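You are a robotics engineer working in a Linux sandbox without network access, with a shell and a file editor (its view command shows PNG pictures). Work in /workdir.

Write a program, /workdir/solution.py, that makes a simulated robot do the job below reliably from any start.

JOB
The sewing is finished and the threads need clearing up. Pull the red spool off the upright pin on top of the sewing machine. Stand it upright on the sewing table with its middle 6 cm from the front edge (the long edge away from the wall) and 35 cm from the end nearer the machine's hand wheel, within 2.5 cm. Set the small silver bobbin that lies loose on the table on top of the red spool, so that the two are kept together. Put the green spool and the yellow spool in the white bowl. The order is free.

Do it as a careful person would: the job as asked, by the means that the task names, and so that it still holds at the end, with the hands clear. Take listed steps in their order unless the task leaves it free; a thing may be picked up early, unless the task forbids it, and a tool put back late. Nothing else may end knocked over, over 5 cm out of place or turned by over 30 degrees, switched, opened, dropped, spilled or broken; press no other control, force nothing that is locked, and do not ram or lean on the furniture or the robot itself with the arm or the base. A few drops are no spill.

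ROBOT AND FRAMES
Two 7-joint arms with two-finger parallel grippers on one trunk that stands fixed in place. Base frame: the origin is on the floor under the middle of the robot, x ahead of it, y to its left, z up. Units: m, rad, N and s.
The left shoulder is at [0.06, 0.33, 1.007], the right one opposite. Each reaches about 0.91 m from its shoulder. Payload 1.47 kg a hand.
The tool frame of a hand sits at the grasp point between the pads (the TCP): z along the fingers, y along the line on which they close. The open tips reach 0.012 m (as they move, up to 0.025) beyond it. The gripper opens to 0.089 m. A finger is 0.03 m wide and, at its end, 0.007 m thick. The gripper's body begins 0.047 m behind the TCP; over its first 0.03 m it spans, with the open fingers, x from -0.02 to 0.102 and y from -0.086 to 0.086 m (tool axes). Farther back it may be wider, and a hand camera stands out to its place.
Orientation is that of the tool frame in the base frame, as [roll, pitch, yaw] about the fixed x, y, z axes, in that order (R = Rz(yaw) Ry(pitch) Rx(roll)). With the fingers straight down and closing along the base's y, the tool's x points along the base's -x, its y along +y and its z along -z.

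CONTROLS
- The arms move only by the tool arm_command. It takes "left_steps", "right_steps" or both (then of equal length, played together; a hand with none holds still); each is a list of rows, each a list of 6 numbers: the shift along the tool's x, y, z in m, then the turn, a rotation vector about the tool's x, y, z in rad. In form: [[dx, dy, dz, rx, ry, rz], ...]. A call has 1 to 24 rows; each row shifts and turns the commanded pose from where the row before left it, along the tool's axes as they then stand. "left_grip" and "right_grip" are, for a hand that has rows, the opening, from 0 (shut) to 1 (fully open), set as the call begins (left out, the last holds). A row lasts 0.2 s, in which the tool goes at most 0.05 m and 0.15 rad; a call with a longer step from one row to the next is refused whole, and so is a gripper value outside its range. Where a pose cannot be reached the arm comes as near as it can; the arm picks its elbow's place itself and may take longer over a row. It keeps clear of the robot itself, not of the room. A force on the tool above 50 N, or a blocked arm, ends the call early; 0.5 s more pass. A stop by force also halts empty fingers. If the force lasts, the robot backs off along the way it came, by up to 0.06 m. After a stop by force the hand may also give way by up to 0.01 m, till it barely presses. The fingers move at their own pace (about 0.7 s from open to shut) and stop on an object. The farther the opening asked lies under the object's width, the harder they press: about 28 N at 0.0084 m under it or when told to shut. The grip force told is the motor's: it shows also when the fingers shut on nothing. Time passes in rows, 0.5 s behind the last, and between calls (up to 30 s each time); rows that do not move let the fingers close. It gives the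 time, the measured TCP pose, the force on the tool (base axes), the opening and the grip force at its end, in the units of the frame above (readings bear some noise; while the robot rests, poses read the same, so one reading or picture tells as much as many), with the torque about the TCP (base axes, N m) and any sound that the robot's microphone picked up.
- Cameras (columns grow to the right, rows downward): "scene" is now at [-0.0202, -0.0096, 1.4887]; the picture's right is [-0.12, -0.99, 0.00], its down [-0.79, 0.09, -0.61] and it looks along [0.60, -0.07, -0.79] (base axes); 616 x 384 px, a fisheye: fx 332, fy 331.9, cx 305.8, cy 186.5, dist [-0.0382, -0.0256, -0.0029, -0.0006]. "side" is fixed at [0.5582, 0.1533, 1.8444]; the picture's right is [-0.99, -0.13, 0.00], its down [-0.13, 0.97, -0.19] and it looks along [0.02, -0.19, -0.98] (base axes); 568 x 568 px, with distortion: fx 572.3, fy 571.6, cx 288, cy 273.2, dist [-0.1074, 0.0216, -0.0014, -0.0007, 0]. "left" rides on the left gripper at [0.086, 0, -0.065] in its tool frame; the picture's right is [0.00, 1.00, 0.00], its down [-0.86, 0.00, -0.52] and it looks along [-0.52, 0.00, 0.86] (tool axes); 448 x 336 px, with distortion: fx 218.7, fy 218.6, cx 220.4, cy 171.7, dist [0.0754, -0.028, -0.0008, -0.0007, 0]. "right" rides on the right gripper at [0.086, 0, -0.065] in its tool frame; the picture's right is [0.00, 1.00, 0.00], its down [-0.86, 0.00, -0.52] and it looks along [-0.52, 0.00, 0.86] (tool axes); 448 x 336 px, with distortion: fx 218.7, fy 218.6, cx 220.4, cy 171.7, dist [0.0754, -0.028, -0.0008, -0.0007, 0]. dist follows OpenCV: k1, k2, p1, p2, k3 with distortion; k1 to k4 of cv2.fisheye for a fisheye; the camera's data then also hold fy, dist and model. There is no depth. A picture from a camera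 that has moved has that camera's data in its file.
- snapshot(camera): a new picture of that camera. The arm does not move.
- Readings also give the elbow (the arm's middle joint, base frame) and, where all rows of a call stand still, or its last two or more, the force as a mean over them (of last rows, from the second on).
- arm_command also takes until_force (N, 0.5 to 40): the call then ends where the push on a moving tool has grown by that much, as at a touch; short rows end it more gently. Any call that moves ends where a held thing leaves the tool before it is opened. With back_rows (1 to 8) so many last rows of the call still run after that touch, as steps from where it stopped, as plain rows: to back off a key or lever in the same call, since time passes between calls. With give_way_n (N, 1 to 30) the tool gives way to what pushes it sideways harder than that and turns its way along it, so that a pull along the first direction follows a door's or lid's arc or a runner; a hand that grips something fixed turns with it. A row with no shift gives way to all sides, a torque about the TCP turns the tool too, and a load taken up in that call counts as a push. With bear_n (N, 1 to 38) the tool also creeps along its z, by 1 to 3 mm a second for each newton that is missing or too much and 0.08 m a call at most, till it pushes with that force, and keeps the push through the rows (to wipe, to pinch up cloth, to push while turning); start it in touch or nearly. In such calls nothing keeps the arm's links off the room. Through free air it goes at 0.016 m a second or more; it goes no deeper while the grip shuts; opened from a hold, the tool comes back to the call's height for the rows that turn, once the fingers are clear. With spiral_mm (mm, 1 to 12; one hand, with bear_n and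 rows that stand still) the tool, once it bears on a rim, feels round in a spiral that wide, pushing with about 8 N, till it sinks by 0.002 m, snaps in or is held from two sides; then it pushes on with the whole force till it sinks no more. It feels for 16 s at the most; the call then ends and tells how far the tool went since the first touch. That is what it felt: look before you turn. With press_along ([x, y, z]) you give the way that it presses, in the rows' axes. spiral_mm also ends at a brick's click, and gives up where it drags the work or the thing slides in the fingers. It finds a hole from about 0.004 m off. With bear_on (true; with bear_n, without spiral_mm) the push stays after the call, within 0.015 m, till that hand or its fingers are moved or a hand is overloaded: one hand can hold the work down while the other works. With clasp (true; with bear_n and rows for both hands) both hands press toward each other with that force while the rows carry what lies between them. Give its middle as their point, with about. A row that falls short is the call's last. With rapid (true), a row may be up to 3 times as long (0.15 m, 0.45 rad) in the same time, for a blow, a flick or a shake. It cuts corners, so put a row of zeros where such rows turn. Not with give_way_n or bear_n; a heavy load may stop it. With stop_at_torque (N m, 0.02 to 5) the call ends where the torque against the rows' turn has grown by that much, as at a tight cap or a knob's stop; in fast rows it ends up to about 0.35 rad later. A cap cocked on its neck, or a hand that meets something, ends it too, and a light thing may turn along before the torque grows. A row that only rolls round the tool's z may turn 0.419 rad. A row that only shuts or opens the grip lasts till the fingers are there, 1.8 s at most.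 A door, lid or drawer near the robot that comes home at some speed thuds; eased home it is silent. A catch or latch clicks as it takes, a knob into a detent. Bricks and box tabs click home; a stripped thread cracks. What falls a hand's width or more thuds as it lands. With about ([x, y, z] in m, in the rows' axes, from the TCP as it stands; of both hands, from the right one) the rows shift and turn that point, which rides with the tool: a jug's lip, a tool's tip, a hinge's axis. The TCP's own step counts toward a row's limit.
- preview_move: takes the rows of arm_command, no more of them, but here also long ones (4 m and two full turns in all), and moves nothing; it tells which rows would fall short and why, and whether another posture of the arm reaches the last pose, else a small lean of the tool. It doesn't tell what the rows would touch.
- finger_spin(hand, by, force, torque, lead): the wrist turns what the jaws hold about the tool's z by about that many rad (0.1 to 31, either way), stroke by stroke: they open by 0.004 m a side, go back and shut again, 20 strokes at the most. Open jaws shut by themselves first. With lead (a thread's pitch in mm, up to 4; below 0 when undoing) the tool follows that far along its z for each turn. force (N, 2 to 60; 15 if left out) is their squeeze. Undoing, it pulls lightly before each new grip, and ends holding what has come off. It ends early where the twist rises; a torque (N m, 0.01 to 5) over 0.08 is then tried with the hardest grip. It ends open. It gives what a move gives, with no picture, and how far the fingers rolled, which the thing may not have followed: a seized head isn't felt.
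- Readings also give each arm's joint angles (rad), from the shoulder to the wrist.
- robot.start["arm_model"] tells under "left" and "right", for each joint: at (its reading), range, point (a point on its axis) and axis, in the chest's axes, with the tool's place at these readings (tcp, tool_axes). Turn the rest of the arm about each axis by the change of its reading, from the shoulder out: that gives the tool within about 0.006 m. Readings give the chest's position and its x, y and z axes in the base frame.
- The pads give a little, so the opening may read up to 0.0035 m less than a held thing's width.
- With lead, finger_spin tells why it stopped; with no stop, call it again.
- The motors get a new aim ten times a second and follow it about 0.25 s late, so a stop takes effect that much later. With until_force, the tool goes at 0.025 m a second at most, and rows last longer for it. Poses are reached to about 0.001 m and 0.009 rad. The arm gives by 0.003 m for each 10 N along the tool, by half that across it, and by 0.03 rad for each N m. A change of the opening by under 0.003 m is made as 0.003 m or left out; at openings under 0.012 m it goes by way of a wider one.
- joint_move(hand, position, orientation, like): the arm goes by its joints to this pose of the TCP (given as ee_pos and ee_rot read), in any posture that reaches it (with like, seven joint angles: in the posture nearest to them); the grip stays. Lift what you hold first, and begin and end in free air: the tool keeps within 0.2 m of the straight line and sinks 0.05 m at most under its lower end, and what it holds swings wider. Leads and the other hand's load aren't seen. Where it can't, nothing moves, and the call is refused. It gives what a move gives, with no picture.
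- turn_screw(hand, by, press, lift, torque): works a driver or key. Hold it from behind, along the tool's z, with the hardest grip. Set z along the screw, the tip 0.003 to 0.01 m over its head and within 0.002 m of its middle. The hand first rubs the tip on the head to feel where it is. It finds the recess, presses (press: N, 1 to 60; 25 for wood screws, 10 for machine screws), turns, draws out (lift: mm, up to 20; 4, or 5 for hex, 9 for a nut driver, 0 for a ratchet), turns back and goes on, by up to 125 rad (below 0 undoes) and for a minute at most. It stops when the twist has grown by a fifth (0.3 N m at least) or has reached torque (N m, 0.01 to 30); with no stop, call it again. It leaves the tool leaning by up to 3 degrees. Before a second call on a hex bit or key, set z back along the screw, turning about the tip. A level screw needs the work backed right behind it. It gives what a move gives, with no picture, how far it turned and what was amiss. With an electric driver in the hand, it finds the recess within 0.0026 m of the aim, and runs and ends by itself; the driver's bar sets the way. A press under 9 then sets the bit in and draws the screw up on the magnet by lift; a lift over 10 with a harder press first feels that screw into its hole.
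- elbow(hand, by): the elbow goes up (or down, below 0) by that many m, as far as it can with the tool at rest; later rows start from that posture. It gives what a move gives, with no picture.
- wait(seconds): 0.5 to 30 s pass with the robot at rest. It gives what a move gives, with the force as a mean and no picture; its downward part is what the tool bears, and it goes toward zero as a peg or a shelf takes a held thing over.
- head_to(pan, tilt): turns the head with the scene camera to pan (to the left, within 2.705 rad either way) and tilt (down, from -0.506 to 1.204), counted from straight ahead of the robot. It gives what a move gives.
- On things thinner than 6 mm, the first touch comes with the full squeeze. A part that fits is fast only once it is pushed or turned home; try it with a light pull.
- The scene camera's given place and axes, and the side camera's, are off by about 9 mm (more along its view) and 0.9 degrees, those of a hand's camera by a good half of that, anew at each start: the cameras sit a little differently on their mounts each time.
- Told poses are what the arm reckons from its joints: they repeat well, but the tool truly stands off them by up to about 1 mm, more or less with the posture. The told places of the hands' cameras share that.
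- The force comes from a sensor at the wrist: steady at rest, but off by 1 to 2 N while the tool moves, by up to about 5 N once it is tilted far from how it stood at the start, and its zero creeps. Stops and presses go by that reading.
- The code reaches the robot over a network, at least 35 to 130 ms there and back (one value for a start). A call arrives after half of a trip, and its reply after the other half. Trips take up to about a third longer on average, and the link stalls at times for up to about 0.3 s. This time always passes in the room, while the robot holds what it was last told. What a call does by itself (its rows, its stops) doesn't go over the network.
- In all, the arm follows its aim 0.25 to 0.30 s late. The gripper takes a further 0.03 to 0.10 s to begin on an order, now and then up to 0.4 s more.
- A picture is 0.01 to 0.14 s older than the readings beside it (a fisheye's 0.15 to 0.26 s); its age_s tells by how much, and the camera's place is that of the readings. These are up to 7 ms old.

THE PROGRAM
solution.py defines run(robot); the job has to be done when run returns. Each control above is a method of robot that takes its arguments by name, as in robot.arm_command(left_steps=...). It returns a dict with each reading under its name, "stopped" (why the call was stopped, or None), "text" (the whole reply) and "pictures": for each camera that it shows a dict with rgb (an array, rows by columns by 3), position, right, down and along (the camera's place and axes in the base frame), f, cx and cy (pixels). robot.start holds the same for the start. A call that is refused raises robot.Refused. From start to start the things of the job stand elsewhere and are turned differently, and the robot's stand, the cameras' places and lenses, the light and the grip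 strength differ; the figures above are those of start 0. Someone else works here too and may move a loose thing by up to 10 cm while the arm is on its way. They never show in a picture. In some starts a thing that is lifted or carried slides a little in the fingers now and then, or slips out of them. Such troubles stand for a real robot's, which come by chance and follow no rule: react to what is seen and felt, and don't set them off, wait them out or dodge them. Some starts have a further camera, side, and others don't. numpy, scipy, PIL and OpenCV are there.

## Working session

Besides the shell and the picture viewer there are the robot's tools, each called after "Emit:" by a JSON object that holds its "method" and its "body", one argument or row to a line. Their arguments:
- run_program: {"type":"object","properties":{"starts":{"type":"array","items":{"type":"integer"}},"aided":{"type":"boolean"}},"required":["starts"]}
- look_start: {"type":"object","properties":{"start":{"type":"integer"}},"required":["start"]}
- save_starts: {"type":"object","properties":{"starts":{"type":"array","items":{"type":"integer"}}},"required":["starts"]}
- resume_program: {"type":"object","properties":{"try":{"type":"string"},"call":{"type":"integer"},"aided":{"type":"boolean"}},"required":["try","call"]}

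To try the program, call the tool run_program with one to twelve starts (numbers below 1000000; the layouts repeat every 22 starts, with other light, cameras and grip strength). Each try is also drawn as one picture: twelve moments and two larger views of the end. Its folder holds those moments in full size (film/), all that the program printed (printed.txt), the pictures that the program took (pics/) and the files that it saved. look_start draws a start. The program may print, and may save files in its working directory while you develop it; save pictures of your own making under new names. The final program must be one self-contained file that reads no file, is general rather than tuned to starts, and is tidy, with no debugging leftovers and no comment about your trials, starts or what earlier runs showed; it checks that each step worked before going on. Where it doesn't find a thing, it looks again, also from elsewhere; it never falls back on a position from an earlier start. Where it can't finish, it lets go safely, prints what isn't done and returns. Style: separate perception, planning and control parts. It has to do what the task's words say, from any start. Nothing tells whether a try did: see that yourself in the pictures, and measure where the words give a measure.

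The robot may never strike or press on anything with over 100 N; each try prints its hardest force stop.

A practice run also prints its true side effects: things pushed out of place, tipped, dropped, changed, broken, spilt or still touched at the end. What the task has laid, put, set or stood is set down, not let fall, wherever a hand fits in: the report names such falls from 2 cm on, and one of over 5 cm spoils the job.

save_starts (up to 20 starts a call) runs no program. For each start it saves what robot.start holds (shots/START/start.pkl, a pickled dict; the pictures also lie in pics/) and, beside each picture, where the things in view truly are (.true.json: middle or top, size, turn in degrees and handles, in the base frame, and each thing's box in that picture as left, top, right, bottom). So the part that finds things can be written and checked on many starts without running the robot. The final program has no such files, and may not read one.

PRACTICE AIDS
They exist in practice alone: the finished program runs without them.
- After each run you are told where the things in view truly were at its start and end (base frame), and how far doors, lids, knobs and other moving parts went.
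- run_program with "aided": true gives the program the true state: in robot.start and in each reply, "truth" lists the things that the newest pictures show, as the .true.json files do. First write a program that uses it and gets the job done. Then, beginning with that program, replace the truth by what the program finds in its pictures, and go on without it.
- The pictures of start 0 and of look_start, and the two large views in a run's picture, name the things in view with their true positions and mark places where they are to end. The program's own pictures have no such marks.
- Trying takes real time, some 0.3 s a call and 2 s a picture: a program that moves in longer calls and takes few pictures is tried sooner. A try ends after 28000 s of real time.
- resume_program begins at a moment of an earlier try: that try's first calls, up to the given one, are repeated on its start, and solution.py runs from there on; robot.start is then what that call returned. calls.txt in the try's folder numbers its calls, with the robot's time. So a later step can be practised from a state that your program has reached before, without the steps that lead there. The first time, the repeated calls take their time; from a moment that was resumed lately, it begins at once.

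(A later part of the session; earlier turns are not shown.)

View /workdir/runs/032_start2242/film.png

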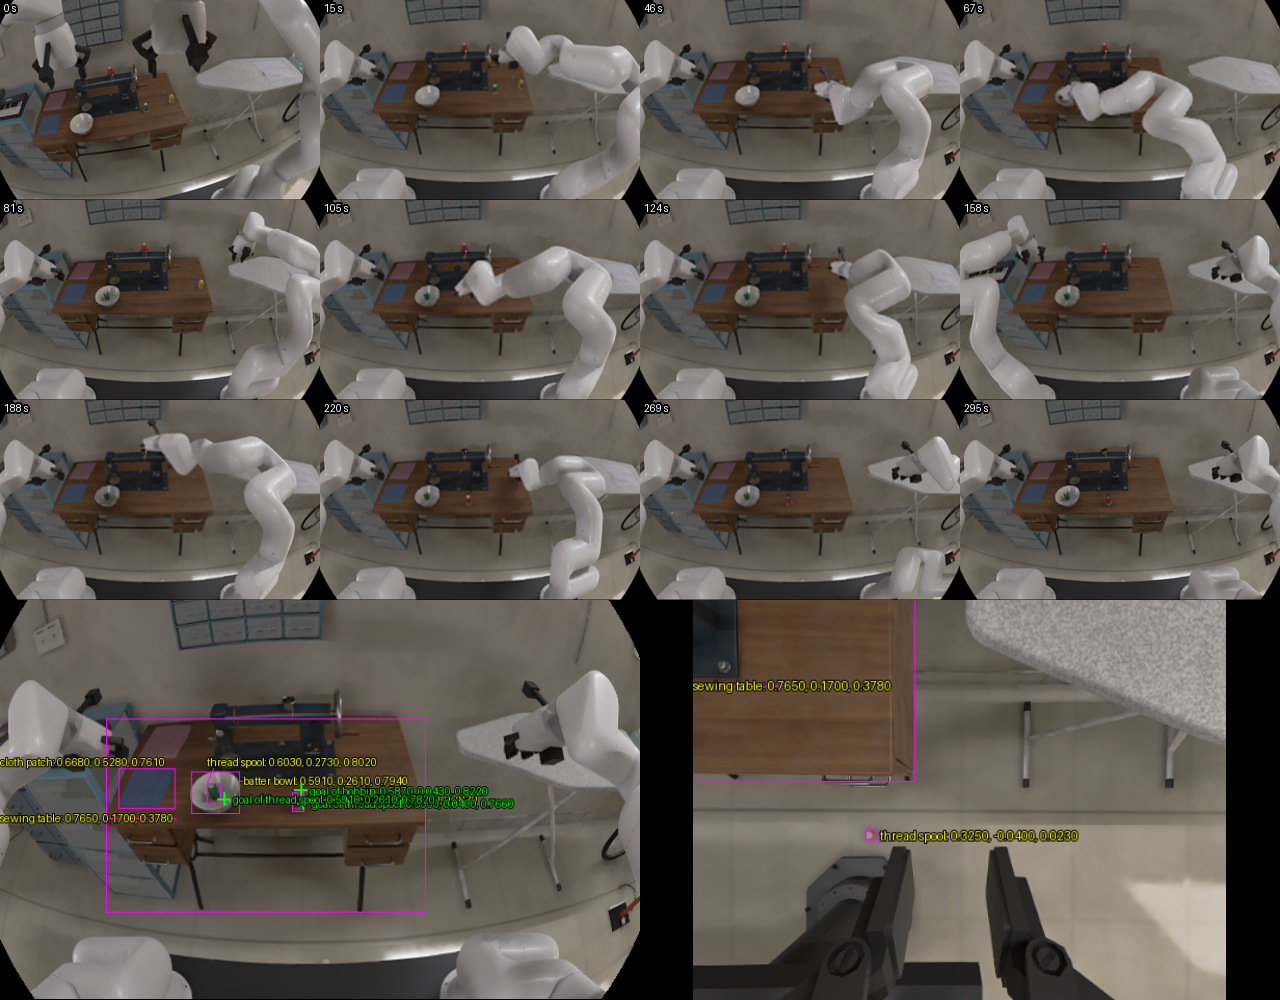

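```bash
cd /workdir && grep -v preview runs/032_start2242/calls.txt | cut -c1-100 | tr '\n' ';' ; echo; ls runs/032_start2242/pics | grep png | tr '\n' ' '; cat src/f_job.py
```

```text
1 3.3 s joint_move;2 6.6 s joint_move;3 7.9 s head_to;4 8.0 s snapshot;5 11.6 s joint_move;8 15.2 s arm_command;9 15.4 s snapshot;12 18.3 s arm_command;13 18.4 s snapshot;16 24.4 s arm_command;17 24.5 s snapshot;20 27.7 s arm_command;21 27.8 s snapshot;24 33.9 s arm_command;25 36.3 s joint_move;27 41.8 s arm_command;30 44.8 s arm_command;31 44.9 s snapshot;32 46.0 s arm_command;34 49.2 s arm_command;35 49.4 s snapshot;36 50.6 s arm_command;37 51.7 s arm_command;41 55.8 s arm_command;43 58.1 s arm_command;45 60.2 s arm_command;46 60.4 s snapshot;48 62.5 s arm_command;49 62.7 s snapshot;51 66.6 s arm_command;52 70.8 s arm_command;53 71.9 s arm_command;55 73.7 s arm_command;56 73.8 s snapshot;59 79.2 s arm_command;60 81.0 s joint_move;61 81.2 s snapshot;63 84.8 s arm_command;66 87.1 s arm_command;67 87.4 s snapshot;68 88.5 s arm_command;70 91.9 s arm_command;71 92.1 s snapshot;72 93.5 s arm_command;73 94.7 s arm_command;77 98.6 s arm_command;79 101.2 s arm_command;80 102.5 s arm_command;82 105.3 s arm_command;83 105.5 s snapshot;86 109.7 s arm_command;87 109.8 s snapshot;90 113.6 s arm_command;91 113.8 s snapshot;94 116.8 s arm_command;95 117.0 s snapshot;98 120.6 s arm_command;99 120.8 s snapshot;102 123.7 s arm_command;103 123.8 s snapshot;106 126.7 s arm_command;107 126.9 s snapshot;110 129.4 s arm_command;111 129.6 s snapshot;114 133.4 s arm_command;115 135.5 s joint_move;116 137.6 s joint_move;119 140.8 s arm_command;120 140.9 s snapshot;123 143.7 s arm_command;124 143.8 s snapshot;127 148.8 s arm_command;128 148.9 s snapshot;131 152.8 s arm_command;132 153.0 s snapshot;135 157.6 s arm_command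;136 159.2 s joint_move;139 161.6 s arm_command;140 161.7 s snapshot;143 164.3 s arm_command;144 164.4 s snapshot;147 166.7 s arm_command;148 166.8 s snapshot;151 171.3 s arm_command;152 173.2 s joint_move;154 174.5 s arm_command;157 178.3 s arm_command;158 178.4 s snapshot;160 181.8 s arm_command;161 182.0 s snapshot;162 183.2 s arm_command;164 185.1 s arm_command;168 187.8 s arm_command;170 191.1 s arm_command;172 193.2 s arm_command;173 193.3 s snapshot;175 195.4 s arm_command;177 200.2 s arm_command;178 201.3 s arm_command;180 203.1 s arm_command;181 203.3 s snapshot;184 207.6 s arm_command;185 207.7 s snapshot;187 209.2 s arm_command;190 212.8 s arm_command;191 213.0 s snapshot;192 214.8 s arm_command;194 218.0 s arm_command;195 218.2 s snapshot;196 219.6 s arm_command;197 220.7 s arm_command;201 224.4 s arm_command;203 226.6 s arm_command;204 226.7 s snapshot;206 228.9 s arm_command;207 229.1 s snapshot;208 232.8 s arm_command;209 233.8 s arm_command;211 235.7 s arm_command;212 235.8 s snapshot;215 239.9 s arm_command;216 240.0 s snapshot;219 244.8 s arm_command;220 244.9 s snapshot;223 248.3 s arm_command;224 248.4 s snapshot;227 251.1 s arm_command;228 251.2 s snapshot;231 253.9 s arm_command;232 254.0 s snapshot;235 257.6 s arm_command;236 257.8 s snapshot;239 260.7 s arm_command;240 260.9 s snapshot;243 263.2 s arm_command;245 265.1 s arm_command;246 265.2 s snapshot;249 269.4 s arm_command;250 273.8 s joint_move;251 276.5 s joint_move;254 279.9 s arm_command;255 280.0 s snapshot;258 282.9 s arm_command;259 283.1 s snapshot;262 285.4 s arm_command;263 285.5 s snapshot;266 289.0 s arm_command;267 291.7 s joint_move;268 291.8 s snapshot;269 294.8 s joint_move;
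000_left.png 000_right.png 000_scene.png 000_side.png 005_scene.png 011_right.png 015_right.png 020_right.png 024_right.png 036_right.png 041_right.png 054_right.png 057_right.png 066_right.png 072_scene.png 079_right.png 083_right.png 098_right.png 102_scene.png 106_right.png 111_right.png 115_right.png 120_right.png 124_right.png 128_right.png 139_left.png 143_left.png 148_left.png 152_left.png 161_left.png 165_left.png 170_left.png 181_right.png 184_right.png 197_right.png 206_right.png 210_scene.png 216_right.png 220_right.png 230_right.png 233_right.png 239_right.png 243_scene.png 247_right.png 251_right.png 255_right.png 260_right.png 264_right.png 268_right.png 274_right.png 284_left.png 288_left.png 293_left.png 298_scene.png # ======================================================================================
# The job
# ======================================================================================

NAMES = ("bowl", *SPOOLS, "bobbin")
GOALS = {"green": "the green spool in the bowl", "yellow": "the yellow spool in the bowl",
         "red": "the red spool upright on its spot", "bobbin": "the bobbin on the red spool"}
HEAD_POSES = ((0.0, 0.85), (0.0, 0.6), (0.5, 0.85), (-0.5, 0.85))  # pan and tilt

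# Views for a hand's camera, as aim, distance, azimuth and tilt. The survey shows the edges of the
# table and the plate from several sides; the search looks into the corners as well.
SURVEY = {
    "right": [((-0.10, -0.22, 0), 0.36, 0, 35), ((-0.15, -0.2, 0), 0.25, -50, 30),
              ((-0.12, -0.12, 0), 0.27, 70, 40), ((-0.10, 0.0, 0), 0.30, 20, 60)],
    "left": [((-0.13, 0.15, 0), 0.36, 0, 40), ((-0.15, 0.2, 0), 0.27, 45, 35),
             ((-0.13, 0.0, 0), 0.27, -70, 40), ((-0.10, 0.05, 0), 0.30, -20, 60)],
}
SEARCH = {
    "right": [((-0.12, -0.24, 0), 0.28, 0, 35), ((-0.14, -0.04, 0), 0.28, 20, 40),
              ((-0.02, -0.2, 0), 0.25, 40, 65), ((0.09, -0.26, 0), 0.28, 10, 60),
              ((-0.05, 0.0, 0), 0.25, 20, 75), ((0.0, 0.0, PIN_SEAT), 0.2, 25, 60),
              ((0.13, -0.1, 0), 0.3, 55, 70)],
    "left": [((-0.14, 0.14, 0), 0.28, -15, 40), ((-0.05, 0.1, 0), 0.25, -15, 75),
             ((-0.12, 0.38, 0), 0.3, 0, 40), ((0.1, 0.4, 0), 0.3, 0, 60)],
}

SPOT_TOLERANCE = 0.016   # of the red spool
STACK_TOLERANCE = 0.007  # of the bobbin on it
MOST_ROUNDS = 60
MOST_ATTEMPTS = 15       # on one thing


def label(name):
    return f"{name} spool" if name in SPOOLS else name


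class Job:
    def __init__(self, robot):
        self.calibration, self.scene = Calibration(), Scene()
        self.body = Body(robot, self.calibration)
        self.hand = None   # the one that is out of its tucked posture
        self.held = None   # what it holds, in its tool frame
        self.surveyed, self.lost = set(), set()
        self.attempts = {name: [] for name in GOALS}  # the grasps tried on each thing

    # Moving about

    def pose(self):
        return self.body.pose(self.hand)

    def planner(self, *but):
        return Planner(self.body.shoulders(), self.scene.solids(*but))

    def route(self, goal):
        return self.planner().route(self.hand, self.pose(), goal, self.body.opening(self.hand), self.held)

    def follow(self, path):
        for pose in path:
            self.body.move(self.hand, pose, 0.035 if self.held is None else 0.02)

    def go(self, goal):
        path = self.route(goal)
        if path is None or not self.body.reaches(self.hand, path):
            raise Trouble(f"the {self.hand} hand has no clear way")
        self.follow(path)

    def withdraw(self):
        """Back the hand off from where it is, the way that leaves the most room."""
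        pose, planner = self.pose(), self.planner()
        back = -heading(pose[3])
        ends = [shifted(pose, 0.05 * way) for way in (UP, UP + 0.5 * back, 0.5 * UP + back, 0.1 * UP + back)]
        rooms = [planner.room(between(pose, end, 0.01, 1.0)[1:], self.body.opening(self.hand)) for end in ends]
        self.body.move(self.hand, ends[int(np.argmax([min(room.min(), 0.01) for room in rooms]))], 0.01, touch=10)

    def come_back(self):
        """Go to a posture or, if the joints forbid that, to free air from where they can be unwound."""
        hand, body, pose = self.hand, self.body, self.pose()
        ready, tucked = (body.as_pose(hand, *posture.tool(hand)) for posture in (READY, TUCKED))
        goals = [] if body.is_wound(hand) else [(ready, READY)]
        for y in (tucked[1], (tucked[1] + pose[1]) / 2, pose[1]):
            goals += [(np.r_[tucked[0], y, tucked[2], pose[3:] + share * (tucked - pose)[3:]], TUCKED)
                      for share in (1.0, 0.5, 0.0)]
        for goal, posture in goals:
            path = self.route(goal)
            if path is not None and body.reaches(hand, path):
                self.follow(path)
                with contextlib.suppress(Trouble):
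                    body.take(hand, posture)
                    return
        self.withdraw()
        raise Trouble(f"the {hand} hand has no clear way back")

    def park(self, posture=READY):
        hand, body = self.hand, self.body
        if hand is None:
            return
        if not (body.is_in(hand, READY) or body.is_in(hand, TUCKED)):
            self.come_back()
        body.take(hand, posture)
        self.hand = None if posture is TUCKED else hand

    def use(self, hand):
        """Make that hand the working one."""
        if hand != self.hand:
            self.park(TUCKED)
            self.hand = hand
            self.body.take(hand, READY)
        if hand not in self.surveyed:
            self.survey()

    def visit(self, view):
        """Take the working hand to a viewpoint, if it is well clear and in reach."""
        pose, planner = viewpoint(*view), self.planner()
        if planner.slack(self.hand, pose) < 0.015 or planner.room(pose, self.body.opening(self.hand)) < 0.03:
            return False
        path = self.route(pose)
        if path is None or not self.body.reaches(self.hand, path):
            return False
        self.follow(path)
        return True

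    # Looking

    def look(self):
        """Look with the working hand; gives the view and the names of the things that it shows."""
        view = self.body.view(self.hand)
        return view, self.scene.update(view, self.held and self.held.from_tool(self.pose()))

    def overview(self):
        self.park()
        return self.scene.update(self.body.view("scene"))

    def find_table(self):
        for pan, tilt in HEAD_POSES:
            self.body.call("head_to", pan=pan, tilt=tilt)
            view = self.body.view("scene")
            if self.calibration.locate_table(view):
                self.scene.update(view)
                self.calibration.add(view, MACHINE + self.scene.solids(margin=0.01))
                self.scene.things.clear()
                self.scene.update(view)
                return
        raise Trouble("the sewing table is not to be seen")

    def survey(self):
        """Learn how the working hand's camera sits, and see what lies on the table."""
        views = []
        for view in SURVEY[self.hand]:
            if self.visit(view):
                views.append(self.body.view(self.hand))
                self.calibration.add(views[-1], MACHINE + self.scene.solids(margin=0.01))
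        if len(views) < 2:
            raise Trouble(f"the {self.hand} hand cannot look over the table")
        self.surveyed.add(self.hand)
        for view in views:
            self.scene.update(view)
        self.park()

    def search_views(self, hand, names):
        """Views of where those things last were, then of the whole table."""
        aims = [self.scene.things[name].centre for name in sorted(names) if name in self.scene.things]
        return [(aim, 0.24, math.degrees(self.planner().bearing(hand, aim)), tilt)
                for tilt in (60, 40) for aim in aims] + SEARCH[hand]

    def search(self, names):
        """Look about until those things are seen, or else count them as lost; gives all that was seen."""
        seen = set()
        for hand in HANDS:
            for view in self.search_views(hand, names - seen):
                if names <= seen:
                    return seen
                self.use(hand)
                if self.visit(view):
                    seen |= self.look()[1]
        for name in names - seen:
            self.scene.forget(name)
            self.lost.add(name)
        return seen

    def inspect(self):
        """See everything afresh, from close by and with the arms out of the way."""
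        seen = self.search({"bobbin"} | {name for name in SPOOLS if not self.is_placed(name)})
        seen |= self.overview()
        self.search(set(NAMES) - seen - self.lost)

    # Handling

    def check_on(self, name, tolerance):
        """Look at a thing; gives how it has shifted, or None if that is more than the tolerance."""
        before = self.scene.things[name]
        view, seen = self.look()
        in_bowl = self.scene.bowl is not None and self.scene.bowl.holds(before.centre)
        hiding = MACHINE + self.scene.solids(name, "bowl" if in_bowl else name)
        hiding += [] if self.held is None else [self.held.from_tool(self.pose()).solid(0.006)]
        if name not in seen and view.sees(before.solid(), hiding) > 0.85:
            self.scene.forget(name)
        after = self.scene.things.get(name)
        if after is None or displacement(after, before) > tolerance:
            return None
        return after.centre - before.centre

    def close_in(self, name, grasp):
        """From the hover pose, put the jaws around a thing; gives the grasp as made, or None if things have moved."""
        hand, body = self.hand, self.body
        shift = self.check_on(name, 0.008)
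        if shift is None:
            return None
        grasp = grasp.moved(shift)
        if self.planner(name).room(np.linspace(grasp.hover, grasp.pose, 6), grasp.opening).min() < LEAST_ROOM - 0.001:
            return None
        body.settle(hand, grasp.hover)
        blocked = all(body.move(hand, grasp.pose, 0.005, touch=TOUCH + 1) for _ in range(2))
        if blocked and np.linalg.norm((self.pose() - grasp.pose)[:3]) > 0.003:
            body.move(hand, grasp.hover, 0.01)
            raise Trouble(f"the fingers met something on their way to the {label(name)}")
        return grasp

    def pick(self, name, grasp):
        """Take a thing up. Gives False, with the hand clear, if things have moved meanwhile."""
        hand, body = self.hand, self.body
        body.set_opening(hand, grasp.opening)
        self.go(grasp.hover)
        grasp = self.close_in(name, grasp)
        if grasp is None:
            return False
        thing = self.scene.things[name]
        shift = self.check_on(name, 0.007)
        if shift is None:
            # The hand's shadow can hide a thing, so a look from farther off decides whether it has moved.
            body.move(hand, grasp.hover, 0.01)
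            self.scene.expect(thing)
            grasp = self.close_in(name, grasp)
            if grasp is None:
                return False
        elif np.linalg.norm(shift) > 0.0025:
            grasp = grasp.moved(shift)
            body.move(hand, grasp.pose, 0.003, touch=TOUCH + 1)
        held = self.scene.things[name].gripped(self.pose())
        if not body.grips(hand, held.width):
            body.set_opening(hand, grasp.opening)
            body.move(hand, grasp.hover, 0.01)
            raise Trouble(f"the jaws did not close on the {label(name)}")
        self.held = held
        self.scene.forget(name)
        body.move(hand, grasp.lifted, 0.01)
        return True

    def choose_placement(self, spots, tried, haste):
        """The best placement from where the hand is; the more haste, the more one at hand is worth."""
        pose = self.pose()

        def cost(place):
            change = place.look - pose
            near_tried = sum(np.linalg.norm((place.pose - other.pose)[:3]) < 0.015 for other in tried)
            at_hand = np.linalg.norm(change * (1, 1, 1, 0.1, 0.1)) < 0.015
            return place.cost + 0.2 * change[3] ** 2 + 3 * near_tried - haste * at_hand

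        places = self.placer(self.held.name).placements(self.hand, self.held, spots)
        for place in sorted(places, key=cost)[:12]:
            if self.body.reaches(self.hand, [place.look, place.above, place.pose]):
                return place
        raise Trouble(f"there is no clear place in reach for the {label(self.held.name)}")

    def placer(self, name):
        """A planner for setting a thing down; the red spool is no obstacle to the bobbin on it."""
        stacking = name == "bobbin" and self.is_placed("red")
        return self.planner(name, *(["red"] if stacking else []))

    def place(self, spots, support=None):
        """Set the held thing down on one of the spots, which follow a support if that moves."""
        hand, body, name, tried = self.hand, self.body, self.held.name, []
        looked_from = None
        for haste in range(9):
            place = self.choose_placement(spots(), tried, haste)
            if looked_from is None or np.linalg.norm((place.look - looked_from) * (1, 1, 1, 0.1, 0.1)) > 0.015:
                self.go(place.look)
                view, _ = self.look()
                if support == "red":
                    pose = self.pose()
                    self.held = held_bobbin(view, self.held.from_tool(pose), pose[3]).in_tool(pose)
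                looked_from = self.pose()
                continue
            looked_from = None
            body.settle(hand, place.above)
            if support is not None and self.check_on(support, 0.006) is None:
                continue
            height = body.feel_down(hand, place.pose, place.depth)
            if not body.has_load(hand):
                raise Trouble(f"the {label(name)} slipped out of the fingers")
            if height is not None and height < self.held.kind.slide:
                self.release()
                return
            tried.append(place)
            body.move(hand, place.above, 0.01)
        raise Trouble(f"the {label(name)} could not be set down")

    def release(self):
        thing = self.held.from_tool(self.pose())
        self.body.set_opening(self.hand, self.held.width + RELEASE_PLAY)
        self.held = None
        self.body.move(self.hand, shifted(self.pose(), 0.05 * UP), 0.01)
        self.scene.expect(thing)
        self.check_on(thing.name, math.inf)

    def set_aside(self):
        """Set the held thing down on an open place or, failing that, on whatever is under it."""
        thing = self.held.from_tool(self.pose())
        for _ in range(3):
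            try:
                self.place(lambda: spare_spots(thing, self.scene.solids()))
                return
            except Trouble:
                if self.held is None or not self.body.has_load(self.hand):
                    raise
                self.body.call("wait", seconds=1.0)  # the arm comes to rest
        pose = self.pose()
        self.body.feel_down(self.hand, shifted(pose, -self.held.from_tool(pose).bottom * UP), 0.01)
        self.release()

    def recover(self):
        """Empty the hand, bring it back and look again."""
        for _ in range(4):
            try:
                if self.held is not None and self.body.has_load(self.hand):
                    self.set_aside()
                elif self.held is not None:
                    self.body.set_opening(self.hand, self.held.width + RELEASE_PLAY)
                    self.held = None
                    self.withdraw()
                    self.look()
                self.overview()
                return
            except Trouble as trouble:
                print(f"While recovering: {trouble}.")

    # The sequence

    def is_placed(self, name):
        thing, bowl, red = (self.scene.things.get(key) for key in (name, "bowl", "red"))
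        if thing is None:
            return False
        if name == "red":
            return stands_on_table(red) and np.linalg.norm((red.centre - RED_SPOT)[:2]) < SPOT_TOLERANCE
        if name == "bobbin":
            return (stands_on_table(red) and thing.bottom > SPOOL.half
                    and np.linalg.norm((thing.centre - red.centre)[:2]) < STACK_TOLERANCE)
        return bowl is not None and bowl.holds(thing.centre)

    def spots_in_bowl(self):
        return [] if self.scene.bowl is None else bowl_spots(self.scene.bowl)

    def spots_on_red(self):
        return spool_top(self.scene.things["red"]) if self.is_placed("red") else []

    def steps(self):
        """What can be done now, as (thing, its spots, what they rest on), in the order of preference."""
        things = self.scene.things
        bobbin = things.get("bobbin")

        def aside(name):
            thing = things[name]
            return name, lambda: spare_spots(thing, self.scene.solids(name)), None

        loose = [name for name in ("green", "yellow") if name in things and not self.is_placed(name)]
        steps = [(name, self.spots_in_bowl, "bowl") for name in sorted(loose, key=lambda n: things[n].centre[0])]
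        in_the_way = bobbin is not None and not self.is_placed("red") and (
            bobbin.bottom > SPOOL.half or np.linalg.norm((bobbin.centre - RED_SPOT)[:2]) < 0.045)
        if in_the_way:
            steps.append(aside("bobbin"))
        if "red" in things and not self.is_placed("red"):
            if not in_the_way or len(self.attempts["bobbin"]) >= MOST_ATTEMPTS:
                steps += [("red", red_spots, None), aside("red")][:1 if things["red"].upright else 2]
        elif bobbin is not None and self.is_placed("red") and not self.is_placed("bobbin"):
            steps += [("bobbin", self.spots_on_red, "red"), aside("bobbin")][:1 if bobbin.upright else 2]
        return [step for step in steps if len(self.attempts[step[0]]) < MOST_ATTEMPTS]

    def choose_grasp(self, name, spots):
        """The best grasp from which the arm can go on to set the thing down, or None."""
        thing = self.scene.things[name]
        options = self.planner(name).transfers(thing, spots, self.placer(name), self.attempts[name][:-1])
        for grasp, place in itertools.islice(options, 25):
            self.use(grasp.hand)
            if self.body.reaches(grasp.hand, [grasp.hover, grasp.pose, grasp.lifted, place.look, place.pose]):
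                return grasp
        return None

    def do_a_step(self):
        """Move one thing on; gives False if there is nothing that can be done."""
        for name, spots, support in self.steps():
            thing = self.scene.things[name]
            grasp = self.choose_grasp(name, spots())
            if displacement(thing, self.scene.things.get(name, thing)) > 0.008 or name not in self.scene.things:
                return True
            if grasp is None:
                continue
            self.attempts[name].append(grasp)
            if self.pick(name, grasp.moved(self.scene.things[name].centre - thing.centre)):
                self.place(spots, support)
                self.overview()
            return True
        return False

    def prepare(self):
        for hand in reversed(HANDS):
            try:
                self.body.take(hand, TUCKED)
            except Trouble:
                self.body.take(hand, READY)
                self.body.take(hand, TUCKED)
        self.find_table()

    def work(self):
        inspected = False
        for _ in range(MOST_ROUNDS):
            try:
                if not self.surveyed:
                    self.use(HANDS[0])
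                self.lost -= set(self.scene.things)
                self.search(set(NAMES) - set(self.scene.things) - self.lost)
                if self.do_a_step():
                    inspected = False
                elif inspected:
                    return
                else:
                    self.inspect()
                    inspected = True
            except Trouble as trouble:
                print(f"Starting over: {trouble}.")
                self.recover()


def run(robot):
    job = Job(robot)
    try:
        job.prepare()
        job.work()
        job.park(TUCKED)
    except Trouble as trouble:
        print(f"Stopping: {trouble}.")
        job.recover()
    left = [goal for name, goal in GOALS.items() if not job.is_placed(name)]
    print("Not done: " + "; ".join(left) + "." if left else "Done.")
```

```bash
cd /workdir && cat src/a_head.py src/d_plan.py
```

```text
"""Clear up the threads at a sewing table.

The green and the yellow spool go into the bowl, the red spool goes from the machine's pin to
its spot on the table, and the bobbin goes on top of the red spool.

Parts: models (shapes of the furniture, the things and the hand), perception (camera
calibration against the table's edges, finding things), planning (grasps, placements, routes),
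control (moves, touch, grip) and the job itself.

Perception and planning work in the table frame. Its origin lies on the table top under the
machine's spool pin, x points to the wall, y away from the hand wheel and z up. A hand's pose is
[x, y, z, azimuth, tilt]: the jaws close along a level line, and the fingers lean by the tilt
from straight down toward the azimuth, with the camera on the far side.
"""
import contextlib
import heapq
import itertools
import math
from dataclasses import dataclass, field, replace

import cv2
import numpy as np
from scipy import ndimage
from scipy.sparse.csgraph import dijkstra
from scipy.spatial.transform import Rotation

UP = np.array([0.0, 0.0, 1.0])
HANDS = ("right", "left")


class Trouble(Exception):
    """A step did not work; the job looks again and goes on from what it sees."""


# ======================================================================================
# Planning
# ======================================================================================

ARM_REACH = 0.649      # from the shoulder to the wrist
LEAST_ROOM = 0.004     # between the hand and anything that it is not meant to touch
GOOD_ROOM = 0.018
APPROACH_PLAY = 0.019  # how much wider than a thing the jaws are on the way to it
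RELEASE_PLAY = 0.013


@dataclass
class Grasp:
    hand: str
    pose: np.ndarray
    hover: np.ndarray   # where the straight approach begins
    lifted: np.ndarray
    opening: float
    cost: float

    def moved(self, shift):
        return replace(self, **{name: shifted(getattr(self, name), shift) for name in ("pose", "hover", "lifted")})

    def resembles(self, hand, pose):
        return hand == self.hand and np.abs((pose - self.pose) * (10, 10, 10, 1, 1)).sum() < 0.45


@dataclass
class Placement:
    pose: np.ndarray
    above: np.ndarray   # where the straight descent begins
    look: np.ndarray    # from where the camera sees the spot past the held thing
    depth: float
    cost: float


@dataclass
class Spot:
    """Where a thing may be set down."""
    foot: np.ndarray
    cost: float = 0.0
    lean: float = 0.0          # how far from upright the thing may be as it is let go
    rise: float = 0.025        # over the foot, where the descent begins
    depth: float = 0.012       # under the foot, where it is given up
    aside: tuple = (0.0, 0.0)  # shift of the foot: distance, and direction from the hand's azimuth


def between(start, end, step, turn):
    """Evenly spaced poses from start to end, both included."""
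    change = end - start
    count = max(1, math.ceil(np.linalg.norm(change[:3]) / step), math.ceil(np.hypot(*change[3:]) / turn))
    return np.linspace(start, end, count + 1)


def viewpoint(aim, distance, azimuth, tilt):
    """The pose from which the hand's camera looks at a point from that distance; angles in degrees."""
    pose = np.array([*aim, math.radians(azimuth), math.radians(tilt)])
    sight = np.array([-0.52, 0.0, 0.855])
    return shifted(pose, -tool_axes(pose) @ (CAMERA_IN_TOOL + distance * sight))


def grasp_pose(point, tip_height, azimuth, tilt, width):
    """The pose that has the pads around a point and their lowest corners at that height."""
    pose = np.array([point[0], point[1], tip_height, azimuth, tilt])
    side = 1.0 if tilt >= 0 else -1.0
    corner = tool_axes(pose) @ (-side * FINGER_HALF_WIDTH, 0.0, finger_tip(width))
    behind = side * 0.012 * (1 - abs(tilt) / (math.pi / 4))
    return shifted(pose, -corner - behind * heading(azimuth))


class Planner:
    """Chooses grasps, placements and routes that are in reach and clear of the obstacles."""

    def __init__(self, shoulders, loose):
        self.shoulders = shoulders
        self.solids = MACHINE + BOLTS + ROOM + list(loose)

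    def room(self, poses, opening=None, held=None):
        """Least gap between the obstacles and the hand, or what it holds, at each pose."""
        hand = np.zeros((0, 4)) if opening is None else hand_spheres(opening)
        spheres = hand if held is None else np.vstack([hand, held_points(held)])
        flat = np.reshape(poses, (-1, 5))
        points = flat[:, None, :3] + spheres[:, :3] @ tool_axes(flat).transpose(0, 2, 1)
        radii = spheres[:, 3]
        low, high = points.min(0).min(0) - 0.08, points.max(0).max(0) + 0.08
        # The height of the table is known well, so the finger tips may come closer to it.
        gaps = np.minimum(TABLE.distance(points), PLATE.distance(points)) - radii
        gaps *= np.r_[np.where(hand[:, 3] > 0, 1.0, 7.0), np.full(len(spheres) - len(hand), 1.4)]
        for solid in self.solids:
            if (solid.outline.min(0) < high).all() and (solid.outline.max(0) > low).all():
                gaps = np.minimum(gaps, solid.distance(points) - radii)
        return gaps.min(1).reshape(np.shape(poses)[:-1])

    def travel_room(self, poses, opening, held):
        """Room on a way, along which a load may slide down between the pads."""
        room = self.room(poses, opening, held)
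        if held is None:
            return room
        lowered = poses - 0.75 * held.kind.slide * np.r_[UP, 0.0, 0.0]
        points = lowered[:, None, :3] + held_points(held)[:, :3] @ tool_axes(lowered).transpose(0, 2, 1)
        gaps = np.min([solid.distance(points).min(1) for solid in self.solids], 0)
        return np.minimum(room, np.maximum(gaps, 0.006))

    def bearing(self, hand, point):
        offset = point[..., :2] - self.shoulders[hand][:2]
        return np.arctan2(offset[..., 1], offset[..., 0])

    def slack(self, hand, poses, wrist=1):
        """How far the arm is from being stretched out or folded up; wrist is -1 if it has flipped."""
        offset = poses[..., :3] - self.shoulders[hand]
        along = tool_axes(poses)[..., 2]
        out = offset / np.linalg.norm(offset, axis=-1, keepdims=True) + 1.2 * UP
        out -= along * (out * along).sum(-1, keepdims=True)
        out /= np.linalg.norm(out, axis=-1, keepdims=True) + 1e-9
        span = np.linalg.norm(offset - WRIST_BACK * along - wrist * WRIST_OFFSET * out, axis=-1)
        return np.minimum(ARM_REACH - span, span - 0.19)

    def strain(self, hand, poses):
        """Cost of each pose for the arm; infinite where it is out of reach."""
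        slack = self.slack(hand, poses)
        cost = (poses[..., 3] - self.bearing(hand, poses)) ** 2 + 20 * np.maximum(0.06 - slack, 0)
        cost += 1.2 * ramp(-self.slack(hand, poses, wrist=-1), -0.01, 0.02)
        return np.where(slack > 0.012, cost, math.inf)

    @staticmethod
    def tightness(room):
        return 120 * max(0.0, GOOD_ROOM - room) if room >= LEAST_ROOM else math.inf

    def grasp_poses(self, hand, thing):
        """Ways to put the jaws around a thing, as pose, opening and cost."""
        bearing, kind = self.bearing(hand, thing.centre), thing.kind
        if thing.upright:
            ways = [(turn, kind.width, 0.0) for turn in np.radians(np.arange(-90, 91, 10))]
            tilts = np.arange(8, 73, 8)
            holds = [(0.0, kind.tip_height, 0.0)]
            holds.append((0.0, PLATE_TOP + kind.tip_height, 1.0) if kind is BOBBIN else (0.0, 0.007, 1.5))
        else:
            along = math.atan2(thing.axis[1], thing.axis[0]) - bearing
            ways = [(along + turn + skew, kind.width, abs(skew))
                    for turn in (0, math.pi) for skew in (0.0, -0.3, 0.3, -0.6, 0.6)]
            if kind is SPOOL:  # by its two ends
                ways += [(along + side * math.pi / 2, 2 * kind.half, 0.25) for side in (-1, 1)]
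            tilts = np.arange(-32, 73, 8)
            holds = [(0.0, 0.003, 0.0), (0.5 * kind.half, 0.003, 0.4), (0.0, 0.009, 0.6)]
        for (turn, width, skew), tilt, (back, height, cost) in itertools.product(ways, np.radians(tilts), holds):
            if abs(wrap(turn)) < 2.4 and (back == 0 or width == kind.width):
                azimuth = bearing + wrap(turn)
                point = thing.at(-back * np.sign(thing.axis @ heading(azimuth)))
                cost += 1.5 * (tilt - kind.tilt) ** 2 + 3 * skew + HANDS.index(hand)
                yield (grasp_pose(point, thing.bottom + height, azimuth, tilt, width),
                       width + APPROACH_PLAY + 0.035 * skew, cost)

    def complete(self, hand, thing, pose, opening, cost):
        """The grasp at a pose with the best ways in and out, or None if there are none."""
        held, back = thing.gripped(pose), -tool_axes(pose)[:, 2]
        ways_in = [back + 0.4 * UP, UP, back - 0.6 * back[2] * UP + 1e-3 * UP]
        hovers = np.array([shifted(pose, 0.06 * way / np.linalg.norm(way)) for way in ways_in])
        rooms_in = self.room(np.linspace(pose, hovers, 6), opening).min(0)
        if thing.bottom > PIN_SEAT / 2:
            lifts = np.array([shifted(pose, 0.049 * UP)])
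            rooms_out = self.room(np.linspace(pose, lifts, 4), opening).min(0)
        else:
            ways_out = [0.018 * UP] + [0.012 * UP + 0.025 * heading(pose[3] + turn) for turn in (3.1, 2.3, -2.3)]
            lifts = np.array([shifted(pose, way) for way in ways_out])
            rooms_out = np.minimum(self.room(np.linspace(pose, lifts, 3), held.width).min(0),
                                   LEAST_ROOM + 2.5 * self.room(lifts, held=held))
        costs_in, costs_out = (
            [self.tightness(room) + 0.2 * min(index, 2) if self.slack(hand, end) > 0.012 else math.inf
             for index, (room, end) in enumerate(zip(rooms, ends))]
            for rooms, ends in ((rooms_in, hovers), (rooms_out, lifts)))
        cost += max(min(costs_in), min(costs_out))
        if cost == math.inf:
            return None
        return Grasp(hand, pose, hovers[np.argmin(costs_in)], lifts[np.argmin(costs_out)], opening, cost)

    def placement_poses(self, hand, held, spots):
        """Ways to put a held thing on the spots, whatever is in the way."""
        erect = math.atan2(held.axis[0], -held.axis[2])
        if held.kind is BOBBIN:  # it may lie on either face
            erect = BOBBIN.tilt + wrap(2 * (erect - BOBBIN.tilt)) / 2
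        tilts = [erect, erect - 0.25, erect + 0.25]
        tilts += [tilt for tilt in (0.15, 0.45, 0.75, 1.05) if abs(tilt - erect) > 0.4]
        for tilt in (tilt for tilt in tilts if -0.6 < tilt < 1.62):
            lean = math.pi / 2 if abs(held.axis[1]) > 0.9 else abs(tilt - erect)
            thing = held.from_tool(np.array([0.0, 0.0, 0.0, 0.0, tilt]))
            for spot in (spot for spot in spots if lean <= spot.lean):
                for azimuth in self.bearing(hand, spot.foot) + np.radians(np.arange(-75, 76, 15)):
                    foot = spot.foot + spot.aside[0] * heading(azimuth + spot.aside[1])
                    end = np.array([*(foot - thing.centre[0] * heading(azimuth) - thing.bottom * UP), azimuth, tilt])
                    above = shifted(end, spot.rise * UP)
                    look = shifted(above, 0.008 * UP - 0.04 * heading(azimuth))
                    yield Placement(end, above, look, spot.depth, spot.cost + 2 * math.sqrt(lean))

    def placements(self, hand, held, spots):
        """All clear ways to set down a held thing."""
        opening = held.width + RELEASE_PLAY
        found = list(self.placement_poses(hand, held, spots))
        if found:
            poses = np.array([(place.pose, place.above) for place in found])
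            costs = self.strain(hand, poses).max(1)
            usable = (costs < math.inf) & (self.room(poses[:, 0], opening) >= LEAST_ROOM)
            found = [replace(found[index], cost=found[index].cost + costs[index]) for index in np.flatnonzero(usable)]
        if not found:
            return []
        ends, aboves, looks = (np.array([getattr(place, name) for place in found])
                               for name in ("pose", "above", "look"))
        way_in = np.stack([shifted(ends, 0.01 * UP), (shifted(ends, 0.01 * UP) + aboves) / 2, aboves, looks])
        way_out = np.stack([shifted(ends, height * UP) for height in (0.0, 0.02, 0.05)] + [aboves, looks])
        rooms = np.minimum(self.room(way_out, opening).min(0), 2.5 * self.room(way_in, held=held).min(0))
        found = [replace(place, cost=place.cost + self.tightness(room)) for place, room in zip(found, rooms)]
        return [place for place in found if place.cost < math.inf]

    def transfers(self, thing, spots, placer, earlier):
        """Grasps with a placement that suits each, the best first; those like earlier ones come late."""
        queue, order, known = [], itertools.count(), {}
        for hand in HANDS:
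            for pose, opening, cost in self.grasp_poses(hand, thing):
                cost += self.strain(hand, pose) + 2 * sum(grasp.resembles(hand, pose) for grasp in earlier)
                if cost < math.inf and self.room(pose, opening) >= LEAST_ROOM:
                    heapq.heappush(queue, (cost, next(order), (hand, thing, pose, opening, cost), None))
        # Each candidate is worked out further, and queued anew, only when it is the best so far.
        while queue:
            _, _, grasp, place = heapq.heappop(queue)
            if place is not None:
                yield grasp, place
            elif not isinstance(grasp, Grasp):
                grasp = self.complete(*grasp)
                if grasp is not None:
                    heapq.heappush(queue, (grasp.cost, next(order), grasp, None))
            else:
                held = thing.gripped(grasp.pose)
                hold = (grasp.hand, *np.round(held.centre / 0.006), *np.round(held.axis, 2))
                if hold not in known:
                    known[hold] = placer.placements(grasp.hand, held, spots)
                costs = [place.cost + 0.2 * (place.pose[3] - grasp.pose[3]) ** 2 for place in known[hold]]
                if costs:
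                    heapq.heappush(queue, (grasp.cost + min(costs), next(order), grasp, known[hold][np.argmin(costs)]))

    def route(self, hand, start, goal, opening, held=None):
        """Poses of a clear way to the goal. A load stays low and over the table where it can."""
        nodes = [start, goal] + [
            shifted(end, up * UP - back * heading(end[3])) for end in (start, goal)
            for up, back in itertools.product((0.0, 0.03, 0.07, 0.14), (0.0, 0.05, 0.11)) if up or back]
        low, high = sorted((start[2], goal[2]))
        for point in itertools.product((-0.32, -0.2, -0.16, -0.12), np.arange(-0.35, 0.36, 0.07),
                                       (low, low + 0.05, low + 0.11, high, 0.32)):
            done, left = (np.linalg.norm(end[:3] - point) for end in (start, goal))
            nodes.append(np.r_[point, start[3:] + (goal[3:] - start[3:]) * done / (done + left + 1e-9)])
        nodes = np.array(nodes)
        rooms = self.travel_room(nodes, opening, held)
        usable = (rooms > GOOD_ROOM) & (self.slack(hand, nodes) > 0.02)
        usable[:2] = True
        nodes, rooms = nodes[usable], rooms[usable]
        lengths = np.linalg.norm((nodes[:, None] - nodes) * (1, 1, 1, 0.1, 0.1), axis=-1)
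        risks = np.ones(len(nodes))
        if held is not None:
            beyond = np.maximum(TABLE_X[0] + 0.015 - nodes[:, 0], 0)
            risks += 25 * np.maximum(nodes[:, 2] - low, 0) + 200 * beyond
        costs = lengths * (risks[:, None] + risks) / 2 + 0.03
        checked = set()
        for _ in range(400):
            total, before = dijkstra(costs, indices=0, return_predecessors=True)
            if not np.isfinite(total[1]):
                break
            chain = [1]
            while chain[0] != 0:
                chain.insert(0, before[chain[0]])
            for a, b in zip(chain, chain[1:]):
                if (a, b) not in checked:
                    if not self.is_clear(hand, nodes[[a, b]], rooms[[a, b]], opening, held):
                        costs[a, b] = costs[b, a] = 0  # no edge
                        break
                    checked.add((a, b))
            else:
                return list(nodes[chain[1:]])
        return None

    def is_clear(self, hand, ends, rooms, opening, held):
        """Whether a straight move keeps good room, or at least what its tight ends have."""
        poses = between(*ends, 0.01, 0.06)
        gone = np.linalg.norm(poses[:, None, :3] - ends[:, :3], axis=-1)
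        needed = np.minimum((rooms - 0.002 + 0.1 * gone).min(1), 0.014)
        in_reach = (self.slack(hand, poses[1:]) > 0.005).all()
        return in_reach and (self.travel_room(poses, opening, held) >= needed).all()


def bowl_spots(bowl):
    """Spots in the bowl; the far side first, so that the near side stays free."""
    return [Spot(bowl.centre + (Bowl.FLOOR + height) * UP, cost + 0.15 * abs(direction), lean=math.pi,
                 rise=Bowl.HEIGHT - Bowl.FLOOR - height + 0.03, depth=height + 0.012, aside=(distance, direction))
            for distance, height, cost in ((0.018, 0.0, 0.0), (0.029, 0.008, 2.0), (0.015, 0.026, 5.0))
            for direction in np.radians(np.arange(-135, 181, 45))]


def red_spots():
    """The red spool's spot, and a few close by in case it is tight there."""
    return [Spot(RED_SPOT + (x, y, 0.0), 70 * math.hypot(x, y), lean=0.26)
            for x, y in ((0, 0), (0, -0.011), (0, 0.011), (0.011, 0), (-0.011, 0))]


def spool_top(spool):
    return [Spot(spool.at(SPOOL.half), rise=0.016, depth=0.006)]


def spare_spots(thing, others):
    """Open places on the table near a thing, away from the red spool's spot."""
    feet = [np.array([x, y, 0.0]) for x in (-0.175, -0.135) for y in np.arange(-0.29, 0.2, 0.04)]
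    feet = [foot for foot in feet if np.linalg.norm(foot - RED_SPOT) > 0.08
            and all(solid.distance(foot + 0.03 * UP) > 0.05 for solid in others)]
    gaps = [np.linalg.norm((foot - thing.centre)[:2]) for foot in feet]
    # A bobbin that was taken by its rim is let go aslant, and topples onto its face.
    ways = ((0.0, 0.0, 0.8), (0.008, 2.0, 0.8)) if thing.kind is BOBBIN else ((0.0, 0.0, 0.26), (0.0, 4.0, math.pi))
    return [Spot(feet[index] + height * UP, cost + 3 * gaps[index], lean)
            for index in np.argsort(gaps)[:6] for height, cost, lean in ways]
```

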